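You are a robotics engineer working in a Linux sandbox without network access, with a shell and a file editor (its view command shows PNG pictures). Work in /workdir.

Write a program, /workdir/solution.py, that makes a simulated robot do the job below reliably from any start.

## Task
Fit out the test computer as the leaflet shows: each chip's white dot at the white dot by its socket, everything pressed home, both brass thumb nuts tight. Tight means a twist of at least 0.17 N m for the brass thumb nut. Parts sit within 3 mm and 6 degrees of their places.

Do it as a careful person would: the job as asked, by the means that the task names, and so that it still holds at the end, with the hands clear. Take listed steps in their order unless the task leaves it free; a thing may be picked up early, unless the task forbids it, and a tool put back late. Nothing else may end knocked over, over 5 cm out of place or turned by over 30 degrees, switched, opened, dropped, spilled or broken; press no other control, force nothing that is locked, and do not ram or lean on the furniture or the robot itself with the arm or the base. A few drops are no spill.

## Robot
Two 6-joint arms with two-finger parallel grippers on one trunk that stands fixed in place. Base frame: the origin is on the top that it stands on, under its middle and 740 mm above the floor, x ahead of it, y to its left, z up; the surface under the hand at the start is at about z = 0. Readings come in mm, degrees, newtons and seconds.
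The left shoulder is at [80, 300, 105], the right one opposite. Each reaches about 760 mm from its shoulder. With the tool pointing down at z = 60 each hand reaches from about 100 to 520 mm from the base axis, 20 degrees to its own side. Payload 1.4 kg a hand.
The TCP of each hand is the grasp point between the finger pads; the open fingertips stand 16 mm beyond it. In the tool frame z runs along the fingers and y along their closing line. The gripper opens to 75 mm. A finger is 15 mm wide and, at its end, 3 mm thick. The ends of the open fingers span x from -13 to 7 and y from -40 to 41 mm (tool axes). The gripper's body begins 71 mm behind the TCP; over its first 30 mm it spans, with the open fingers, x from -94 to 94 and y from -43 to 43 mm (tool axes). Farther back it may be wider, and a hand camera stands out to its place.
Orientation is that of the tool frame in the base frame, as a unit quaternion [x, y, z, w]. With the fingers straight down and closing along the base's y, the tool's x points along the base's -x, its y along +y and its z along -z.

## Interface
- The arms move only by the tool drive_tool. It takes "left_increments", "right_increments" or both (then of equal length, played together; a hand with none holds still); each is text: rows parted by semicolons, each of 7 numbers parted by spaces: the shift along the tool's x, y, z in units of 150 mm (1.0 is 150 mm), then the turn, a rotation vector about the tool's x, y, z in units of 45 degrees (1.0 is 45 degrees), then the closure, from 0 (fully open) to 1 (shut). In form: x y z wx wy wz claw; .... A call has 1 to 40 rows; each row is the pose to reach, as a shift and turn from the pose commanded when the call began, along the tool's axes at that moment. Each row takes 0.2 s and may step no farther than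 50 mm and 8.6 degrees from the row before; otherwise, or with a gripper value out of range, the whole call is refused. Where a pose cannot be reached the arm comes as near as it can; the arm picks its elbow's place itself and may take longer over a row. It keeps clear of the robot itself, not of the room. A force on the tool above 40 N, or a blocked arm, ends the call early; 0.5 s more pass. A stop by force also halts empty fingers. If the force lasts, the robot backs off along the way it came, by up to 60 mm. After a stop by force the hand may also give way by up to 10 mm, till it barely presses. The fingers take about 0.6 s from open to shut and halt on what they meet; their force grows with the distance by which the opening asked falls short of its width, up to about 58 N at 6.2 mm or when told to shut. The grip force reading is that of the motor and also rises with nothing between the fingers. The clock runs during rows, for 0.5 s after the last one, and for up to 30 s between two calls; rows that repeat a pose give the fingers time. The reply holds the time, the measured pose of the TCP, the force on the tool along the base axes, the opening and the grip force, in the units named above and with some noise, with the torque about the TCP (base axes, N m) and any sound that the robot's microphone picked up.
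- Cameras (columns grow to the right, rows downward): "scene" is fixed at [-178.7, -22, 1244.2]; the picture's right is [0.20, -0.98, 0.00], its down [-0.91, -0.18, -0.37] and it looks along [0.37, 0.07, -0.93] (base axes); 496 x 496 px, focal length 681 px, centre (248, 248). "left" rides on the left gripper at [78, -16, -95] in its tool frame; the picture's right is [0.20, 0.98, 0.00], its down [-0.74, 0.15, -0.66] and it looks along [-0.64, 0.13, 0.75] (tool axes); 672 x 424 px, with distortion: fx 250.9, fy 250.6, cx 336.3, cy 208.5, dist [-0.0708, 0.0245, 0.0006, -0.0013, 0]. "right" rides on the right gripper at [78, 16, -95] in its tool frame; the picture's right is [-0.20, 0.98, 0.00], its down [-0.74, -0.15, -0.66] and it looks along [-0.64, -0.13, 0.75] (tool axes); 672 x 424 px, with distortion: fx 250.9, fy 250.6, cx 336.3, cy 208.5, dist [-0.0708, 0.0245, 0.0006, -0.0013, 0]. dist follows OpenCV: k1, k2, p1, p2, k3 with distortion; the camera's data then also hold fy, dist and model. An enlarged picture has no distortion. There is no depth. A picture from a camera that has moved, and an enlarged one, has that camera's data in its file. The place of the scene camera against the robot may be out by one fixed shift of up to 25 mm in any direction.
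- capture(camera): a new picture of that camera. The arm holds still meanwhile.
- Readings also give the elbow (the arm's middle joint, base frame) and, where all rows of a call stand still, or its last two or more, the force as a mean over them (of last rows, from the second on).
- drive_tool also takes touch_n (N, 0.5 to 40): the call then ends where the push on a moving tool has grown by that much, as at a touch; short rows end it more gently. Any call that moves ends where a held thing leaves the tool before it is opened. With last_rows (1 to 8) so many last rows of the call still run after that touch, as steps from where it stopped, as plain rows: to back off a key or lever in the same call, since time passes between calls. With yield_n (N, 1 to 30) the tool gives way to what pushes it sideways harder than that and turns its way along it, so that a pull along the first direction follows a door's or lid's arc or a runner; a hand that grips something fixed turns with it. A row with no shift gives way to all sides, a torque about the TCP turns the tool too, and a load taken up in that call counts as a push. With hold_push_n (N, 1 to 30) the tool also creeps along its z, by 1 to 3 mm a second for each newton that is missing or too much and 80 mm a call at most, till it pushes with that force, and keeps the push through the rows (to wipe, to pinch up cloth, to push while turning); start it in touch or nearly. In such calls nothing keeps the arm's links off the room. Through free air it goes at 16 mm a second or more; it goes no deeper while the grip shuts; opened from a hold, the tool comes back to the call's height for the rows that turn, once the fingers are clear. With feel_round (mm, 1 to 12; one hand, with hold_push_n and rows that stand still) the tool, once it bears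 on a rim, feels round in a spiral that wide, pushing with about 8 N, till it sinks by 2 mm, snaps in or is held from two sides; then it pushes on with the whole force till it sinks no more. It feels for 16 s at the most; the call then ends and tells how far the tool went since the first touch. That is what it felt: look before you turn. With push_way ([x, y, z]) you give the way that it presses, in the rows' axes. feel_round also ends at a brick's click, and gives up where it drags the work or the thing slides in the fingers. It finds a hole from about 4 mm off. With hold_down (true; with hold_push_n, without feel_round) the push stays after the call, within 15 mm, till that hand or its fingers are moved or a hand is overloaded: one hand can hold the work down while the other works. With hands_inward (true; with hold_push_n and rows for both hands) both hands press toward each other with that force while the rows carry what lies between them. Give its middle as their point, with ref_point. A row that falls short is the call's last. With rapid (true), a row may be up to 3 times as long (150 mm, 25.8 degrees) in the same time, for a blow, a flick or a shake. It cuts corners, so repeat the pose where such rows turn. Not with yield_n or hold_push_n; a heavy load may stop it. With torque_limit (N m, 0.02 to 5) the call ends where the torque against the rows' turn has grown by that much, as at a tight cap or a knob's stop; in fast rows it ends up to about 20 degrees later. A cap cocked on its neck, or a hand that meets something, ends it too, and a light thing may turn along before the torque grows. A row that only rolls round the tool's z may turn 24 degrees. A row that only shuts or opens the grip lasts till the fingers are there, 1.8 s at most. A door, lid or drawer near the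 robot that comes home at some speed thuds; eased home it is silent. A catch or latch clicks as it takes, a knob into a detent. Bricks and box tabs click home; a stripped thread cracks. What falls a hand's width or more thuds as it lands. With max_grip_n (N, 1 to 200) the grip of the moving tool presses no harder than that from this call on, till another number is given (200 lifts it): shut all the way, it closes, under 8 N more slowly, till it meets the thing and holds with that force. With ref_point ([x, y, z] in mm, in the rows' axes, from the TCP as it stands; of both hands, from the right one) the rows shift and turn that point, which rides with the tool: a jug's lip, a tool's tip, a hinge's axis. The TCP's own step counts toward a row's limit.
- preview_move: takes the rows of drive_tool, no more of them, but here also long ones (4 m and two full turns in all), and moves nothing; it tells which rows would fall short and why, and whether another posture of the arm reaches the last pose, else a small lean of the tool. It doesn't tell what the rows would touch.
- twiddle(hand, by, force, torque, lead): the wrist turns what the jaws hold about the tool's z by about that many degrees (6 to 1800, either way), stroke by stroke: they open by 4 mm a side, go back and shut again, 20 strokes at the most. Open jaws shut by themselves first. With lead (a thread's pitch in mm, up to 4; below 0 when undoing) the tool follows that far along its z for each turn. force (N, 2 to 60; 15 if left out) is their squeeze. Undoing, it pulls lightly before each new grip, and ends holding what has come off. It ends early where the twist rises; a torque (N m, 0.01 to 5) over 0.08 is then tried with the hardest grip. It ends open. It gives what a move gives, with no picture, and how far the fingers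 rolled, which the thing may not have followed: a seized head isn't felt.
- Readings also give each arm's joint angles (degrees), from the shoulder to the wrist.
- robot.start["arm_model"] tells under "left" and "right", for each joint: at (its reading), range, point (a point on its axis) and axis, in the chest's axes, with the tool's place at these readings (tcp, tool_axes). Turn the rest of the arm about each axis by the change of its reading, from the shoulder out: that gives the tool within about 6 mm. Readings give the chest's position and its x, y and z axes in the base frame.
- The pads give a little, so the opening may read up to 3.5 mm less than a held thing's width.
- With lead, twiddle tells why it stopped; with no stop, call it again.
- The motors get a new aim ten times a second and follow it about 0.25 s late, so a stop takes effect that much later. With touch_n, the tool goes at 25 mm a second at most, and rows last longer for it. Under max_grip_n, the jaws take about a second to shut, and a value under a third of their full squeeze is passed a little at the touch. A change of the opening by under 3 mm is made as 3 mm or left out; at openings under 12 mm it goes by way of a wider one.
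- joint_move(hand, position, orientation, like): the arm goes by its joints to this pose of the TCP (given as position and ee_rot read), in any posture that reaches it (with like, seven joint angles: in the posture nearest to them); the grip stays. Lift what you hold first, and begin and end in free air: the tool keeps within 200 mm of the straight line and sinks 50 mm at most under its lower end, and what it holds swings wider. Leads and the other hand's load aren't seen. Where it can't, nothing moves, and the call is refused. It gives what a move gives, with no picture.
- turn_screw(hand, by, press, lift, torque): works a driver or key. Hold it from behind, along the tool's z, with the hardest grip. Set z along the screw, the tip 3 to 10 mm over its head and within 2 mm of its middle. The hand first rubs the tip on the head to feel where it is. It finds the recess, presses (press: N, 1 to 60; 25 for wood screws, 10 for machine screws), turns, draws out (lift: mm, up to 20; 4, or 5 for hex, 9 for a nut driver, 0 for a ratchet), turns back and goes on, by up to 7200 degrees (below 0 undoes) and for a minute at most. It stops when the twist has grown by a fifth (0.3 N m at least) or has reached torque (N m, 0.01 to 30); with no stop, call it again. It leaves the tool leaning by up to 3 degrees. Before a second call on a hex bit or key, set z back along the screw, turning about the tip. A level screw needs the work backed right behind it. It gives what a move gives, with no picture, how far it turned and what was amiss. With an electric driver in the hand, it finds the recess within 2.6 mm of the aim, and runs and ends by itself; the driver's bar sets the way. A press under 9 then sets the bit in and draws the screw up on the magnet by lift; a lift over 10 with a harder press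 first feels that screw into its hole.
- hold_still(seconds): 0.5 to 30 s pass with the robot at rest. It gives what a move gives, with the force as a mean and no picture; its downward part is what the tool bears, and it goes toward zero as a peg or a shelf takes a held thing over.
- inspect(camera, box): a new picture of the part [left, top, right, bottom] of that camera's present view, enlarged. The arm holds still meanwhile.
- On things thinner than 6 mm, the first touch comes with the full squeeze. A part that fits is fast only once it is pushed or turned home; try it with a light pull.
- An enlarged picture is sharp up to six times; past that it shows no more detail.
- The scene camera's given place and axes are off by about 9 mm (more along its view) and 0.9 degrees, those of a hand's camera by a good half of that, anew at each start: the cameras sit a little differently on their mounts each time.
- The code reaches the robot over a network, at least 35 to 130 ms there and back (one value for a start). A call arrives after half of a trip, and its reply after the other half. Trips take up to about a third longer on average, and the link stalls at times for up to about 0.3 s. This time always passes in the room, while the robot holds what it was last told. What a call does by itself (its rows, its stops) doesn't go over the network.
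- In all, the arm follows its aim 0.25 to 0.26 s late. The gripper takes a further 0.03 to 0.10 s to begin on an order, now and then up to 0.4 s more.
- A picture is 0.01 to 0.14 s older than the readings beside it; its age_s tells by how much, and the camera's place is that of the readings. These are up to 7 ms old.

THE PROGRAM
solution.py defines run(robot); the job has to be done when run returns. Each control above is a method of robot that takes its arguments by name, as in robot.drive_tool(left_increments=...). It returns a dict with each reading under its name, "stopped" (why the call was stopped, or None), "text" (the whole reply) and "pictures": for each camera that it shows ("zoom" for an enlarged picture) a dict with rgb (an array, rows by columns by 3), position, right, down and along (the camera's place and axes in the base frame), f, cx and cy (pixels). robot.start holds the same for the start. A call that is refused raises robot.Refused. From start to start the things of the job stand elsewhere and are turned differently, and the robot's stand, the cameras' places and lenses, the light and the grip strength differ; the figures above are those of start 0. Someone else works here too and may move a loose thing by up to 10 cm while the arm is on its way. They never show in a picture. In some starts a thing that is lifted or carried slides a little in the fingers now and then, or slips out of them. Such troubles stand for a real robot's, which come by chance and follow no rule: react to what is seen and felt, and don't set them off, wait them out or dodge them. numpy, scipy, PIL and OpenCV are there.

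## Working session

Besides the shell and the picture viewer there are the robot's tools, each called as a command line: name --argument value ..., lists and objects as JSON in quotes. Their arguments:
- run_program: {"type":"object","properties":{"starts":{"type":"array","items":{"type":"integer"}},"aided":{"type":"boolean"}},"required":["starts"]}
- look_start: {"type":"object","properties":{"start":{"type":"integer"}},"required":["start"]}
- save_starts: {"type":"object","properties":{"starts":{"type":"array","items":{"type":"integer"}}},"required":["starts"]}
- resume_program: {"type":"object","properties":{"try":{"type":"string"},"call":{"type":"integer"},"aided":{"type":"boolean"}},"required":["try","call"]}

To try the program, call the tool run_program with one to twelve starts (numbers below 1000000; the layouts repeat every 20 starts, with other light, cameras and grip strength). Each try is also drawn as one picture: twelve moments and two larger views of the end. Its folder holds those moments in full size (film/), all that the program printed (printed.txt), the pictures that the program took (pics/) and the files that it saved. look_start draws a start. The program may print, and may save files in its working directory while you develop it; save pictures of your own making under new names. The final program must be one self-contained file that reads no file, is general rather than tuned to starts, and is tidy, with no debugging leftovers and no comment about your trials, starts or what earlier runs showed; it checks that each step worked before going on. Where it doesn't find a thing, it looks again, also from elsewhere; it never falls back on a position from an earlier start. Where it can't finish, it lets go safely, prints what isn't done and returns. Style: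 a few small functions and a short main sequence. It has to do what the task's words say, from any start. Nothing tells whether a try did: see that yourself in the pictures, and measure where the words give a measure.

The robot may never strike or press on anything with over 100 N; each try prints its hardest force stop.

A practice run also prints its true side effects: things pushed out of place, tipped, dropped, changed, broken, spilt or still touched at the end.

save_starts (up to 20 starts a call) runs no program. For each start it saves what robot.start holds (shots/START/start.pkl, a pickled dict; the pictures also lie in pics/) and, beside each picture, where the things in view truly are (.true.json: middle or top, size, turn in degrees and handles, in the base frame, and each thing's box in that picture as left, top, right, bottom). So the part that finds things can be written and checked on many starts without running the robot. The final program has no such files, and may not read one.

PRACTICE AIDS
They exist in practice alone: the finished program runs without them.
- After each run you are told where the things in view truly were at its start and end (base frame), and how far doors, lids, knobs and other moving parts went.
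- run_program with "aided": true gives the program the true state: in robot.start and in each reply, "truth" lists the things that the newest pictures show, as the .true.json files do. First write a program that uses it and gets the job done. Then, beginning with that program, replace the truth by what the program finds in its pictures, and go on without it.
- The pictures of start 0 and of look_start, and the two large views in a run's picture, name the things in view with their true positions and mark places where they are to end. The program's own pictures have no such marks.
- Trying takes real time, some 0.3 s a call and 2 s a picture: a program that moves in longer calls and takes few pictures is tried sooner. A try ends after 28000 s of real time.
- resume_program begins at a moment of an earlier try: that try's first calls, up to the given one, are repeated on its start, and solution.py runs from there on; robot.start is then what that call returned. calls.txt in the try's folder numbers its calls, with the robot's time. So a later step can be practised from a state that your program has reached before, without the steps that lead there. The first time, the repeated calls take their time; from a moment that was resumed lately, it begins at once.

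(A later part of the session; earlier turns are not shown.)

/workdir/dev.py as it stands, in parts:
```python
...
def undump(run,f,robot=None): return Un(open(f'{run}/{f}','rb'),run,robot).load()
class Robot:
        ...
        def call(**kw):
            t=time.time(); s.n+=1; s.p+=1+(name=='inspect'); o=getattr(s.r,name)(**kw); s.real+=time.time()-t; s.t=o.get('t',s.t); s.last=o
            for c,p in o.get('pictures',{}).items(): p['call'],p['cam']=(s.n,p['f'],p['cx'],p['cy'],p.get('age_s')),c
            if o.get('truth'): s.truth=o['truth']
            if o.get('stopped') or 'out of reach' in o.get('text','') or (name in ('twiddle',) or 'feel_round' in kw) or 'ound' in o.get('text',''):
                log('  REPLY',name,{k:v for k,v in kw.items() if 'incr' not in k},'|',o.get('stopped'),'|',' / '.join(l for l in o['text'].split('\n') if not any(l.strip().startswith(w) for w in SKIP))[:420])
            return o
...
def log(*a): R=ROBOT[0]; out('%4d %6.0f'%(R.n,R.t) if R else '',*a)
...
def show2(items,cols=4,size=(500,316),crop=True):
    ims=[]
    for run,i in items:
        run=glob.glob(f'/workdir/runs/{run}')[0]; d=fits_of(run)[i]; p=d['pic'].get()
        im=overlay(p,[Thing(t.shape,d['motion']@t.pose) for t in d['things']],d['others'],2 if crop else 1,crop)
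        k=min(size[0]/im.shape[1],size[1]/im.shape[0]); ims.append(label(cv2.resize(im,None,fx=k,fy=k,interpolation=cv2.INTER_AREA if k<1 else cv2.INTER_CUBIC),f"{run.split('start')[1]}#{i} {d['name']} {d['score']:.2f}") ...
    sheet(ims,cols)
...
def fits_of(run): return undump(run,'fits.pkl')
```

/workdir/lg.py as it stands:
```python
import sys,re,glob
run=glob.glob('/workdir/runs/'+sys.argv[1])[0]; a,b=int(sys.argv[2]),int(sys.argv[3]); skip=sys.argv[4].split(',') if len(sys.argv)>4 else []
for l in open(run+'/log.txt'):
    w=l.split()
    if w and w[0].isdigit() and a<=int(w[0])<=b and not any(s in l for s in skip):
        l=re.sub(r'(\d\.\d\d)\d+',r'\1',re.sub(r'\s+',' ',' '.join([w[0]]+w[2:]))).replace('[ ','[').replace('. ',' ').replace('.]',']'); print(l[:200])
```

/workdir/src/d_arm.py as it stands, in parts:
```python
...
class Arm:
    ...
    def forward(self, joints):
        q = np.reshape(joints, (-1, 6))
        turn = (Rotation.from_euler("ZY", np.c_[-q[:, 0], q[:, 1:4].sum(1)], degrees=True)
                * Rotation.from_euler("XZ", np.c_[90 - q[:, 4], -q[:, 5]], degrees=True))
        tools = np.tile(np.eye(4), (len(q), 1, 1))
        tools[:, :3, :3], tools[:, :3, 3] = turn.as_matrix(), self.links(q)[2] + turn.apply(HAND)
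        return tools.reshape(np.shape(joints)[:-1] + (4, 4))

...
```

```bash
cd /workdir; cat > t51.py <<'E'
from feas import *
import re
for run in sorted(glob.glob('runs/056_*')):
    D={d['n']:d for d in undump(run,'drives.pkl')}; cell=undump(run,'cell.pkl'); step=''; o=[]
    for l in open(run+'/log.txt'):
        w=l.split()
        if len(w)>4 and w[2]=='STEP': step=w[4][:3]
        if len(w)>4 and w[2]=='pushed' and w[3] in('20','22','26') and len(o)<13:
            n=int(w[0]); ds=[D[k] for k in sorted(D) if k<n][-3:]; arm=cell.arms[ds[0]['side']=='right']
            z=[arm.forward(d['joints']+d['offsets'])[2,3] for d in ds]
            o.append(f"{step}{ds[0]['side'][0]} {z[0]-z[2]+float(w[4]):.1f}({ds[0]['force'][2]:.0f})>{float(w[4]):.1f}")
    print(run[-7:],'; '.join(o))
E
python t51.py; python lg.py 056_start15 160 186 "held,sight BOARD" | cut -c1-150; python - <<'E'
from dev import *
F=fits_of(glob.glob('/workdir/runs/056_start15')[0]); L=[i for i,d in enumerate(F) if d['pic'].call and 150<=d['pic'].call[0]<=184 and d['name']!='BOARD']
print(L); show2([('056_start15',i) for i in L[-8:]],4,(420,330),True)
E
```

```text
_start0 fusl 5.1(6)>-0.7; fusl -3.6(2)>-10.4; fusl 4.9(7)>-0.5; memr 5.6(6)>0.7; memr 4.7(6)>-0.1; memr 4.5(5)>-0.4; memr 4.1(4)>-0.7; redr 11.5(5)>4.0; redr 11.5(4)>3.9; redr 12.1(5)>11.7; redr 10.4(1)>3.1; redr 11.0(4)>10.4; redr 10.6(3)>10.9
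start10 fusl 4.3(6)>-0.9; fusl 4.8(7)>4.9; fusl 4.2(8)>4.4; fusl 4.3(4)>4.5; fusl 3.2(6)>-2.2; fusl 3.8(7)>-1.2; meml 5.5(4)>0.7; meml 4.7(7)>-0.1; meml 6.1(6)>1.0; meml 5.8(7)>1.1; redl 6.5(6)>0.4; yell 7.4(7)>1.5; blul 8.5(8)>8.6
start11 fusl 5.5(10)>0.5; fusl 3.6(4)>-2.3; meml 3.9(4)>-0.5; meml 5.6(6)>1.0; meml 5.1(8)>0.7; meml 9.3(8)>7.2; meml 7.9(7)>7.3; meml 7.1(7)>6.4; meml 5.1(5)>5.0; meml 4.8(5)>-0.5
start15 
start19 fusl 4.1(7)>-1.3; fusl 7.2(12)>1.7
_start9 fusl 5.8(8)>-0.2; fusl 4.9(6)>-0.3; memr 4.8(6)>0.0; memr 5.0(5)>0.0; memr 4.0(5)>-1.1; memr 3.8(5)>-0.8; redr 7.6(6)>0.3; redr 5.6(6)>-0.6; redr 6.1(6)>5.8; redr 6.7(5)>6.4; redr 5.6(4)>5.8; redr 6.3(6)>5.8; redr 7.0(4)>6.5
165 fit#142 see_seated video chip 0.96 n=73 [-0.1 0.3 0.4 0.9 -0.3 -0.1] 0.0s
165 seen at seat 0.96 0.79 [-0.08 0.27 0.38 0.94 -0.34 -0.05]
173 fit#144 see_seated video chip 0.90 n=73 [-0.1 0.3 1.1 -0.1 -0.3 0.1] 0.0s
173 seen at seat 0.90 1.11 [-0.1 0.26 1.09 -0.06 -0.3 0.06]
173 TROUBLE Trouble('the video chip is not home')
175 MOVE video chip left True grip 2.04 [271.98 349.83 17.29 0.19 -0.29 -88.58] [0.1 -0.26] tilt 10.0 [1.4 0 20.43]
178 fit#145 sight video chip 0.96 n=93 [-0.3 0 -1.8 0.7 -0 -0.2] 0.0s
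180 fit#146 sight video chip 0.98 n=90 [0.4 -0.3 0.6 0.6 0 0.1] 0.0s
183 fit#147 sight video chip 0.97 n=90 [-0.3 0.5 0.3 0.4 -0.1 0.2] 0.0s
184 gripped [-1.02 0 1.5 -0 -0.06 0 ] 19.8
184 TROUBLE Lost('the video chip is not where it was')
[137, 138, 140, 142, 144, 145, 146, 147]
```

View /workdir/v/a.png

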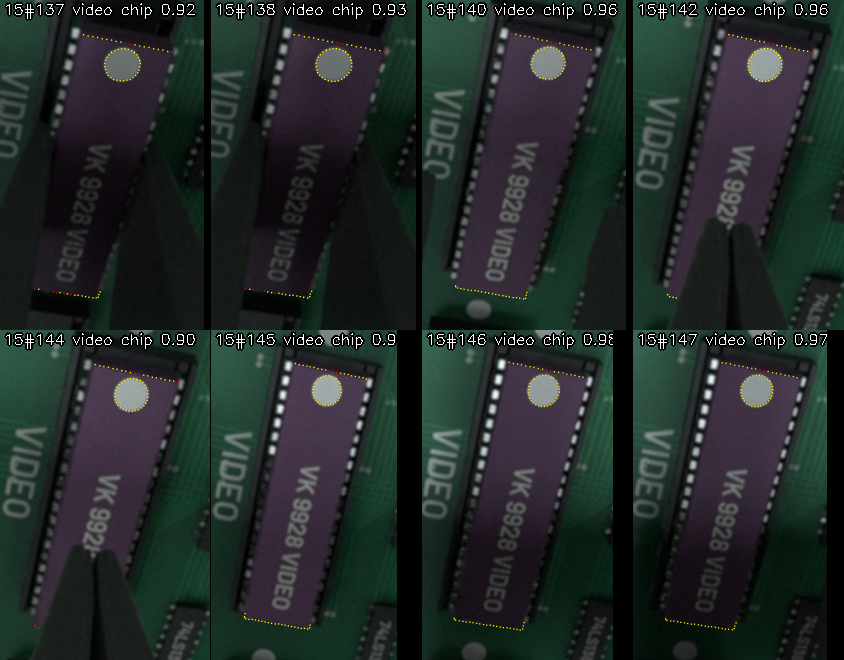

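```bash
cd /workdir; python lg.py 056_start0 478 532 held | grep -E "gripped|see_part|sight RACK" | cut -c1-100 | head -16; python lg.py 056_start11 501 512 held | grep -E "gripped" | cut -c1-100; echo; python lg.py 056_start0 358 374 "fit#,held" | cut -c1-200 | tail -12; grep "NO ROUTE" runs/056_start19/log.txt | head -2 | cut -c1-150; python lg.py 056_start19 388 398 "fit#,held" | cut -c1-150
```

```text
482 fit#294 sight RACK 0.92 n=165 [-2.4 -2.4 -1.7 -0.3 0.1 0.1] 0.1s
482 fit#295 see_part memory module 0.77 n=37 [0.2 0.9 0 -0.2 0.8 0.3] 0.0s
484 fit#296 sight RACK 0.94 n=259 [-0.2 -0.5 -0 -0.4 -0 -0.3] 0.1s
484 fit#297 see_part memory module 0.47 n=148 [-0.2 -0.2 -0 0.2 -1.1 0 ] 0.2s
488 fit#298 sight RACK 0.89 n=275 [-0.4 -0 -0.1 0 -0 -0 ] 0.1s
488 fit#299 see_part memory module 0.50 n=143 [0.1 0 -0 0 -0.1 0.1] 0.2s
489 gripped [-0.2 -0 1.21 0 -0.24 -0 ] 7.6
499 fit#306 sight RACK 0.86 n=205 [-2.7 -2.6 -1.2 -0.5 0.4 0.2] 0.1s
499 fit#307 see_part memory module 0.81 n=41 [0.1 0.5 0 -0.1 0.4 0.2] 0.0s
501 fit#308 sight RACK 0.92 n=250 [-0.3 -0.7 -0.5 -0.1 0.2 -0.3] 0.1s
501 fit#309 see_part memory module 0.46 n=108 [-0.1 -0.2 -0 0.2 -1.2 0 ] 0.2s
504 fit#310 sight RACK 0.92 n=251 [-0.2 0.2 0.2 -0 0 0 ] 0.1s
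504 fit#311 see_part memory module 0.58 n=157 [-0 0 -0 0 -0.3 -0 ] 0.3s
505 gripped [0.55 0 1.66 -0 -0.07 -0 ] 7.6
515 fit#318 sight RACK 0.82 n=402 [-3.2 -0.9 -1.8 -0.5 0.3 0.2] 0.9s
515 fit#319 see_part memory module 0.57 n=58 [0.3 0.4 0 -0.1 0.5 0.4] 0.2s
511 gripped [1.5 -0 1.24 0 0.23 -0 ] 7.6

359 gripped [-3.01 -0 -0.65 -0 -0.51 -0 ] 17.6
362 SLID 0.58 0.95
365 wipe 9 [-10.34 1.06 -22.59] [-1.4 -1.8 -1.9] 6.9 18.4 [([305.0, 75.0, 50.0], [42.0, 59.0], -31.0, 50)]
366 wipe 12 [-10.27 0.74 -19.24] [-1 -2.3 -1.7] 7.2 18.4 [([306.0, 75.0, 54.0], [46.0, 62.0], -31.0, 49)]
367 wipe 15 [-9.73 1.1 -17.07] [-2.1 -2.7 -1.1] 7.4 18.4 [([306.0, 75.0, 56.0], [47.0, 64.0], -31.0, 48)]
368 wipe 18 [-9.4 1.24 -13.48] [-2.6 -2.8 -2.5] 7.6 18.4 [([306.0, 76.0, 59.0], [51.0, 68.0], -31.0, 46)]
369 wipe 21 [-7.21 1.51 -9.9 ] [-3 -2.4 -1.6] 5.5 18.4 [([306.0, 77.0, 62.0], [53.0, 72.0], -31.0, 35)]
370 wipe 24 [-3.9 1.18 -6.7 ] [-1.2 -3.1 -1.7] 5.7 18.4 [([307.0, 79.0, 65.0], [55.0, 75.0], -31.0, 21)]
371 wipe 27 [-2.88 1.39 -4.82] [-1.4 -4 -1.6] 6.2 18.7 [([307.0, 79.0, 67.0], [57.0, 77.0], -31.0, 16)]
372 wipe 30 [13.86 -0 0.62] [-1 0.6 -0.1] 0.1 1.1 []
373 wipe 33 [18.84 -0.11 1.48] [1 -1.9 -0.3] 0.0 1.1 []
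374 wipe 36 [21.35 -0.09 1.39] [0.9 0 -0.2] 0.0 1.1 []
  32     77 NO ROUTE right [ -62.27   26.89   59.28   67.88  106.95 -102.28] [-80.39  52.94  47.7   56.06  71.55  99.52]
 398    766 NO ROUTE left [-80.3   -8.2  137.83  12.63  96.9    7.32] [-27.29 -15.43 131.26  63.41  80.03  94.38]
388 seen at seat 0.91 -0.23 [0.07 0.21 -0.25 -0.83 -0.62 0.01]
388 CHECKPOINT
388 STEP 6 fuse
388 MOVE fuse left True grip 4.46 [102.76 621.69 -0.07 0.44 -0.02 90.54] [92.06 -353.57] tilt -38.00 [-4.33 0 17.22]
397 gripped [-3.58 -0 -0.58 0 -0.99 -0 ] 17.8
398 NO ROUTE left [-80.3 -8.2 137.83 12.63 96.9 7.32] [-27.29 -15.43 131.26 63.41 80.03 94.38]
398 TROUBLE Trouble('there is no clear way')
```

View /workdir/runs/056_start11/film.png

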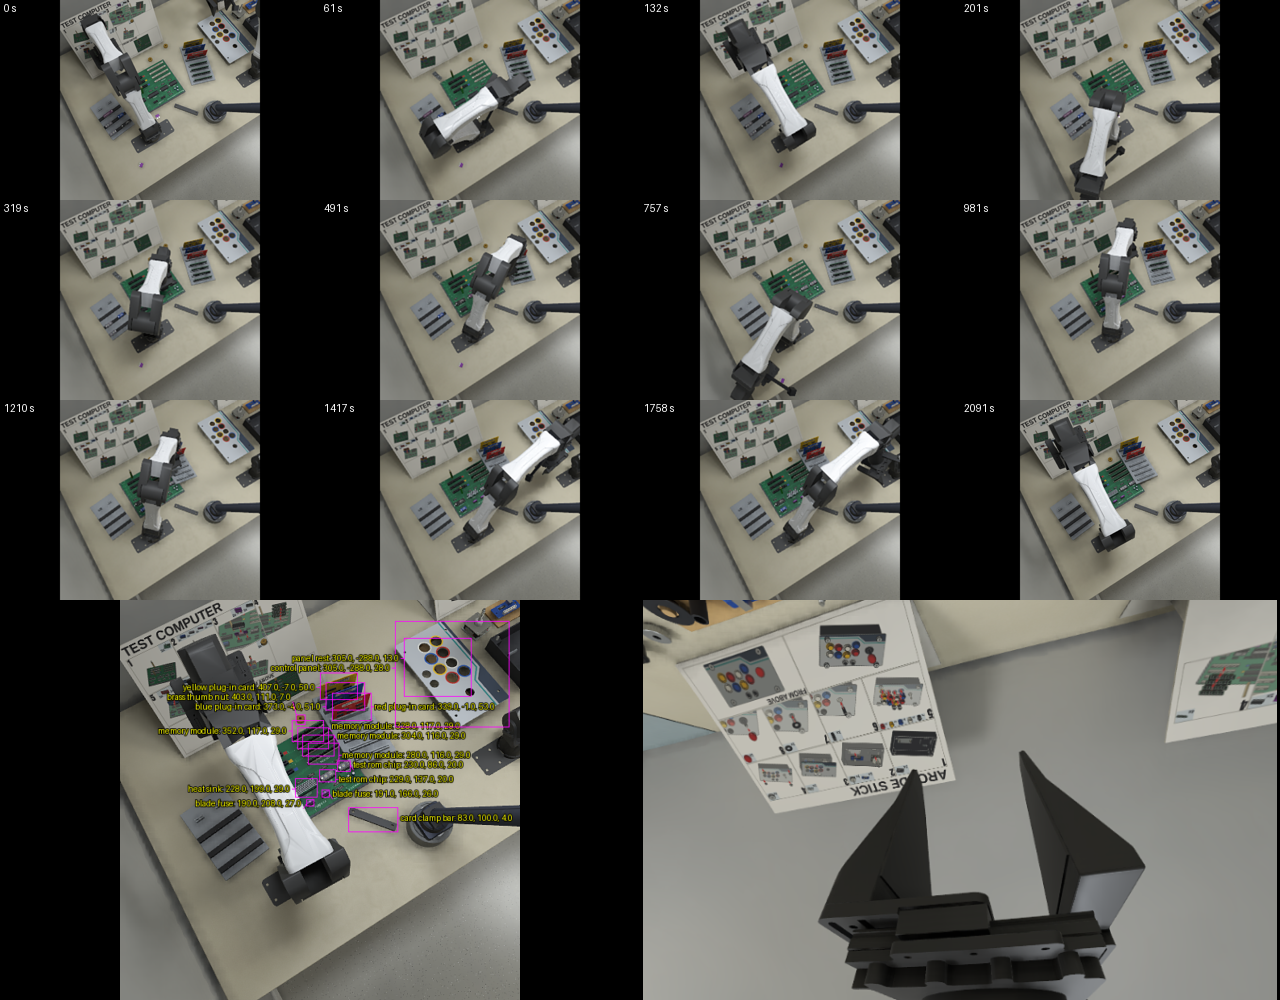

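```bash
cd /workdir && wc -l src/*.py && cat src/a_geom.py src/b_models.py
```

```text
  118 src/a_geom.py
  141 src/b_models.py
  239 src/c_vision.py
  186 src/d_arm.py
  132 src/e_plan.py
  167 src/f_cell.py
  223 src/g_survey.py
  278 src/h_handle.py
  189 src/i_seat.py
  135 src/j_main.py
 1808 total
"""Fits out the test computer: chips, fuses, heat sink, memory, cards, clamp bar and thumb nuts.

Every thing is a small set of coloured convex solids. Poses are found by laying the edges of these
solids over a picture; the same fits calibrate the arms and steer each part into its seat.
Lengths are in mm; poses are 4 x 4 matrices in the base frame, with the table top at z = 0.
"""
import contextlib
import functools
import itertools
from collections import Counter
from dataclasses import dataclass

import cv2
import numpy as np
from numpy.linalg import inv, norm
from scipy.optimize import least_squares
from scipy.spatial import ConvexHull
from scipy.spatial.transform import Rotation


# ---------------------------------------------------------------- poses

def pose(at=(0, 0, 0), turn=(0, 0, 0)):
    """The pose with this origin, turned by this rotation vector (degrees)."""
    matrix = np.eye(4)
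    matrix[:3, :3] = cv2.Rodrigues(np.radians(np.array(turn, float)))[0]
    matrix[:3, 3] = at
    return matrix


def flat(x, y, z=0.0, yaw=0.0):
    return pose((x, y, z), (0, 0, yaw))


def turn_of(matrix):
    return Rotation.from_matrix(matrix[:3, :3]).as_rotvec(degrees=True)


def heading(vector):
    return np.degrees(np.arctan2(vector[1], vector[0]))


def carry(matrix, points):
    return np.asarray(points, float) @ matrix[:3, :3].T + matrix[:3, 3]


def between(a, b, share):
    step = inv(a) @ b
    return a @ pose(share * step[:3, 3], share * turn_of(step))


def raised(matrix, height):
    return flat(0, 0, height) @ matrix


def gap(a, b):
    """Shift and turn from pose a to pose b, along the base axes."""
    return np.r_[b[:3, 3] - a[:3, 3], turn_of(b @ inv(a))]


def nudged(matrix, step):
    """The pose shifted and turned about its own origin, along the base axes."""
    moved = pose(turn=step[3:]) @ matrix
    moved[:3, 3] = matrix[:3, 3] + step[:3]
    return moved


# ---------------------------------------------------------------- shapes

def box(x, y, low, high, length, width, paint):
    return np.array([(x + i * length / 2, y + j * width / 2, z)
                     for i in (-1, 1) for j in (-1, 1) for z in (low, high)]), paint


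def drum(x, y, low, high, across, paint, sides=16):
    angles = np.arange(sides) * 2 * np.pi / sides
    return np.array([(x + across / 2 * np.cos(a), y + across / 2 * np.sin(a), z)
                     for a in angles for z in (low, high)]), paint


class Shape:
    """Convex solids, held as their planes and as points along their edges."""

    def __init__(self, solids, spacing=1.0):
        self.corners = [corners for corners, _ in solids]
        self.paints = np.array([paint for _, paint in solids], float)
        self.bounds = np.array([(c.min(0), c.max(0)) for c in self.corners])
        self.planes, samples = [], []
        for index, corners in enumerate(self.corners):
            hull = ConvexHull(corners)
            self.planes.append(np.unique(hull.equations.round(5), axis=0))
            for facet, side in np.argwhere(hull.neighbors > np.arange(len(hull.neighbors))[:, None]):
                one, other = hull.equations[[facet, hull.neighbors[facet, side]]]
                if one[:3] @ other[:3] < 0.9999:
                    a, b = corners[np.delete(hull.simplices[facet], side)]
                    count = int(norm(b - a) / spacing + 0.6)
                    samples += [np.r_[a + (b - a) * (k + 0.5) / count, (b - a) / norm(b - a), one, other, index]
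                                for k in range(count)]
        samples = np.random.default_rng(0).permutation(samples)
        self.points, self.tangents, self.faces = samples[:, :3], samples[:, 3:6], samples[:, 6:14].reshape(-1, 2, 4)
        self.owner = samples[:, 14].astype(int)


def skin(solids, spacing):
    """Points all over these solids, about that far apart."""
    points = []
    for corners, _ in solids:
        for a, b, c in corners[ConvexHull(corners).simplices]:
            count = int(2 * max(norm(b - a), norm(c - a), norm(c - b)) / spacing) + 1
            points += [a + ((b - a) * i + (c - a) * j) / count for i in range(count + 1) for j in range(count + 1 - i)]
    points = np.array(points)
    return points[np.unique(np.rint(points / spacing), axis=0, return_index=True)[1]]


@dataclass(eq=False)
class Thing:
    shape: Shape
    pose: np.ndarray


# A paint is red, green, blue and shine. Shiny faces may look light or dark; vague ones give no edges.
TABLE, GREEN, BLACK, WHITE = (200, 190, 160, 0), (45, 125, 80, 0), (50, 50, 52, 0), (230, 228, 220, 0)
GREY, SLATE, MAUVE, PLUM = (165, 168, 172, 0), (85, 92, 105, 0), (108, 102, 106, 0), (108, 68, 96, 0)
RED, YELLOW, BLUE, VIOLET = (180, 50, 45, 0), (205, 165, 45, 0), (54, 78, 145, 0), (145, 60, 165, 0)
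BRASS, STEEL, VAGUE = (170, 125, 40, 1), (170, 170, 168, 1), (np.nan, np.nan, np.nan, 0)

PCB = 13.6
SOCKETS = [(-88, -38, 53), (-16, -38, 53), (46, -38, 38), (97, -38, 38), (-92, -78, 33)]
POSTS = [(-55, 95), (-55, -3)]
BOARD = Shape(
    [box(0, 0, 12, PCB, 246, 202, GREEN), box(0, 0, 0, 8, 254, 210, SLATE)]
    + [box(x, y, PCB, 18.7, length, 19.4, BLACK) for x, y, length in SOCKETS]
    + [drum(x - length / 2 - 3.8, y, PCB, PCB + 0.1, 5.2, WHITE) for x, y, length in SOCKETS]
    + [box(x, -76, PCB, 23, 22, 8, BLACK) for x in (-26, 16)]
    + [box(68, 14 + 24 * k, PCB, 21.5, 92.3, 7.6, WHITE) for k in range(4)]
    + [box(-55, 20 + 26 * k, PCB, 25.4, 78, 9, BLACK) for k in range(3)]
    + [box(-8, 20 + 26 * k, PCB, PCB + 0.1, 10, 8, colour) for k, colour in enumerate((BLUE, YELLOW, RED))]
    + [box(x, y, PCB, 16, 19, 6, BLACK) for x, y in
       ((-100, -12), (-18, -14), (14, -14), (52, -14), (92, -14), (56, -66), (56, -80))]
    + [drum(x, y, PCB, 25, 8, BLUE) for x, y in ((88, -68), (102, -68), (95, -82))]
    + [drum(*post, PCB, 86, 10, (120, 115, 35, 1), 6) for post in POSTS]
    + [drum(*post, 86, 101, 5.8, STEEL) for post in POSTS], 1.2)

WALL, LEAFLET, NEIGHBOUR = -420, 203, 385
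ROOM = Shape([box(WALL - 200, 0, -1, 900, 400, 1600, WHITE), box(NEIGHBOUR + 300, 30, 0, 55, 600, 400, WHITE)]
             + [box(0, LEAFLET + 200 + 10 * k, 0, 19 * (k + 1), 440, 400, WHITE) for k in range(15)], 100)
STANDS = Shape([drum(0, 0, 0, 90, 96, BLACK), drum(0, 0, 0, 900, 56, BLACK)] + [box(58, y, 0, 3, 72, 200, BLACK) for y in (-300, 300)]
               + [drum(60, y, 0, 140, 84, BLACK) for y in (-300, 300)], 100)

# Cuts through a finger, from its tip up: z, front and back x, inner y, outer y at the front and at the back.
FINGER_CUTS = [(16, 7, -5.1, 0, 2.9, 2.3), (-10.6, 6.8, -28.4, 0.8, 7.7, 2.3),
               (-49.9, 6.8, -63.9, 3.3, 24, 24), (-60, 5.1, -97, 4.7, 24.1, 24.1)]


def finger(side):
    cuts = [[(front, side * inner, z), (back, side * inner, z), (front, side * thick, z), (back, side * thin, z)]
            for z, front, back, inner, thick, thin in FINGER_CUTS]
    return [(np.array(low + high), BLACK) for low, high in zip(cuts, cuts[1:])]


PALM = [box(-42, 0, -100, -66, 106, 92, VAGUE)]
WRIST = [drum(-44, 0, -170, -100, 60, BLACK, 8), box(40, 0, -126, -112, 110, 44, BLACK), box(82, 0, -127, -82, 36, 68, BLACK)]
FINGERS = {side: Shape(finger(side)) for side in (-1, 1)}
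PALM_SHAPE = Shape([box(-42, 0, -100, -57, 112, 140, VAGUE)], 20)
CLUTTER = Shape([box(0, -60, 0, 28, 800, 520, GREY), box(255, 30, 0, 78, 210, 260, GREY)], 100)

TRAY = Shape([box(0, 4, 0, 6, 123, 201, GREY)] + [box(0, -71 + 45 * k, 6, 14, 120, 12.4, BLACK) for k in range(3)]
             + [box(x, 63, 6, 13, 22, 7, GREY) for x in (-28, 28)], 1.5)
RACK = Shape([box(0, 0, 0, 6, 124, 223, GREY)] + [box(0, -95 + 28 * k, 6, 15, 96, 8, GREY) for k in range(4)]
             + [box(0, 25 + 34 * k, 6, 21, 108, 10, GREY) for k in range(3)], 1.5)


@dataclass(eq=False)
class Kind:
    """A kind of part, standing on z = 0; it is gripped across y."""
    name: str
    solids: list
    bite: float             # height of the fingertips when it is gripped
    depth: float = 0.0      # how far it sinks into its seat
    offsets: tuple = (0,)   # where along x it may be gripped
    turns: tuple = (0,)     # the ways round it may go
    push: float = 0.0       # the force that takes it home
    home: float = 1.0       # how far it may then seem to stand out

    def __post_init__(self):
        self.shape, self.skin = Shape(self.solids, 0.7), skin(self.solids, 2.5)
        self.height = self.shape.bounds[:, 1, 2].max()
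        gripped = self.shape.bounds[self.shape.bounds[:, 1, 2] > self.bite, :, :2].reshape(-1, 2)
        (self.length, self.width), self.middle = np.ptp(gripped, axis=0), (gripped.min(0) + gripped.max(0)) / 2


def chip(name, length, top, paint, *marks):
    solids = [box(0, 0, 2.5, top, length, 13.7, paint), drum(3.4 - length / 2, 0, top, top + 0.05, 5.2, WHITE), *marks]
    pins = [box(0, y, 0, 6, length - 1.5, 1, VAGUE) for y in (-7.4, 7.4)]
    return Kind(name, solids + pins, 3.8, 2.5, (0, -length / 5, length / 5), push=18)


def card(name, paint):
    chips = [box(x, -2.1, z - 4.4, z + 4.4, length, 2.6, VAGUE)
             for x, z, length in ((-26, 39, 34), (21, 39, 19), (-30, 23, 19), (-2, 23, 19), (28, 23, 24))]
    solids = [box(0, 0, 7.2, 68, 100, 1.6, paint), box(0, 0, 0, 7.2, 68, 1.6, VAGUE)]
    return Kind(name, solids + chips, 50, 7.2, (0, -15, 15, -30, 30), push=26)


def rounded(length, width, radius, height, paint):
    corners = [drum(i * (length / 2 - radius), j * (width / 2 - radius), 0, height, 2 * radius, paint)[0] for i in (-1, 1) for j in (-1, 1)]
    return np.concatenate(corners), paint


PROCESSOR, VIDEO = chip("processor", 50.6, 7.6, BLACK), chip("video chip", 50.6, 7.6, PLUM)
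ROM = chip("ROM", 35.3, 7.6, MAUVE, drum(-4.1, 0, 7.6, 7.65, 7.5, (165, 180, 190, 0)))
CLOCK = chip("clock chip", 30.2, 12.6, BLUE)
CHIPS = PROCESSOR, VIDEO, ROM, CLOCK
FUSE = Kind("fuse", [box(0, 0, 6.4, 16.7, 4.1, 18, VIOLET), box(0, 0, 16.7, 18.7, 5.1, 19.1, VIOLET)]
            + [box(0, y, 0, 6.4, 0.7, 5.4, STEEL) for y in (-4.9, 4.9)], 15, 6.4, turns=(0, 180), push=20, home=2.4)
FUSE_HEAD = flat(0, 0, 17.7)
LIE = pose((0, 0, 2.55), (0, -87.2, 0)) @ inv(FUSE_HEAD)
LYING_FUSE = Kind("fuse", [(carry(LIE, corners), paint) for corners, paint in FUSE.solids], 0.3)
SINK = Kind("heat sink", [box(0, 0, 3.7, 4.9, 53.7, 19, STEEL), box(0, 0, 0, 3.7, 53.8, 19.1, VAGUE)]
            + [box(0, 3.52 * (k - 2.5), 4.9, 12.9, 53.7, 1.4, STEEL) for k in range(6)], 3, 1.6, (0, -10, 10, -19, 19), (0, 180), 18, 3)
MEMORY = Kind("memory module", [box(0, 0, 5.2, 24.5, 89, 1.3, GREEN), box(0, 0, 0, 5.2, 74, 1.3, VAGUE)]
              + [box(10.64 * (k - 3.5), -1.9, 9.4, 22.4, 7.5, 2.5, BLACK) for k in range(8)], 11, 5.2, (0, -15, 15), push=22)
CARDS = card("red card", RED), card("yellow card", YELLOW), card("blue card", BLUE)
BAR = Kind("clamp bar", [rounded(118, 18, 4, 7.8, BLACK)] + [drum(x, 0, 7.8, 7.85, 7, (90, 85, 70, 1)) for x in (-49, 49)],
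           1.5, 15, (0, -15, 15), (0, 180), home=4)
NUT = Kind("thumb nut", [drum(0, 0, 4.7, 13, 22.4, BRASS, 24), drum(0, 0, 0, 4.7, 11.4, BRASS), drum(0, 0, 13, 13.05, 6.4, (60, 45, 20, 1))],
           4.5, 7, turns=tuple(range(0, 360, 20)))

FUSE_PLACES = [flat(x, -76, 16.3, 90) for x in (-26, 16)]
# What goes where on the board, in the leaflet's order.
SEATS = ([(kind, flat(x, y, 16.2)) for kind, (x, y, _) in zip((PROCESSOR, VIDEO, ROM, ROM, CLOCK), SOCKETS)]
         + [(FUSE, place) for place in FUSE_PLACES] + [(SINK, flat(-16, -38, 22.3))]
         + [(MEMORY, flat(68, 14 + 24 * k, 16.3)) for k in (3, 2, 1, 0)]
         + [(kind, flat(-55, 72 - 26 * k, 18.2)) for k, kind in enumerate(CARDS)]
         + [(BAR, flat(-55, 46, 86.4, 90))] + [(NUT, flat(*post, 94.2)) for post in POSTS])

# Where parts may stand in the holders.
STRIPS = [flat(x, -71 + 45 * k, 11.5, turn) for k in range(3) for x in (-36, -12, 12, 36) for turn in (0, 180)]
MEMORY_SLOTS = [pose((0, -95 + 28 * k, 7.5), (2, 0, 0)) for k in range(4)]
CARD_SLOTS = [pose((0, 25 + 34 * k, 7.5), (1.5, 0, 0)) for k in range(3)]
STOCK = {TRAY: list(itertools.product(CHIPS, STRIPS)),
         RACK: [*itertools.product([MEMORY], MEMORY_SLOTS), *itertools.product(CARDS, CARD_SLOTS)]}
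PLAY = {TRAY: (5, 0.5, 0.1, 0.2, 0.2, 1), RACK: (0.7, 0.3, 0.1, 1, 0.1, 0.3)}
COVER = {TRAY: Shape([box(x, y, 14, 19, length, 16, VAGUE) for x, y, length in ((-40, -71, 36), (33, -71, 50), (-34, -26, 36), (34, -26, 30), (-8, 19, 50))], 20),
         RACK: Shape([(carry(slot, kind.shape.corners[0]), VAGUE) for kind, slot in STOCK[RACK]], 20)}


@dataclass(eq=False)
class Part:
    kind: Kind
    pose: np.ndarray
    holder: Thing = None            # tray or rack, or the board once it is seated
    seen_from: np.ndarray = None    # the camera's place, as long as it has been seen from there only
    in_hand: np.ndarray = None
    grip: np.ndarray = None         # the tool's pose on it when it was last let go

    @property
    def shape(self):
        return self.kind.shape
```

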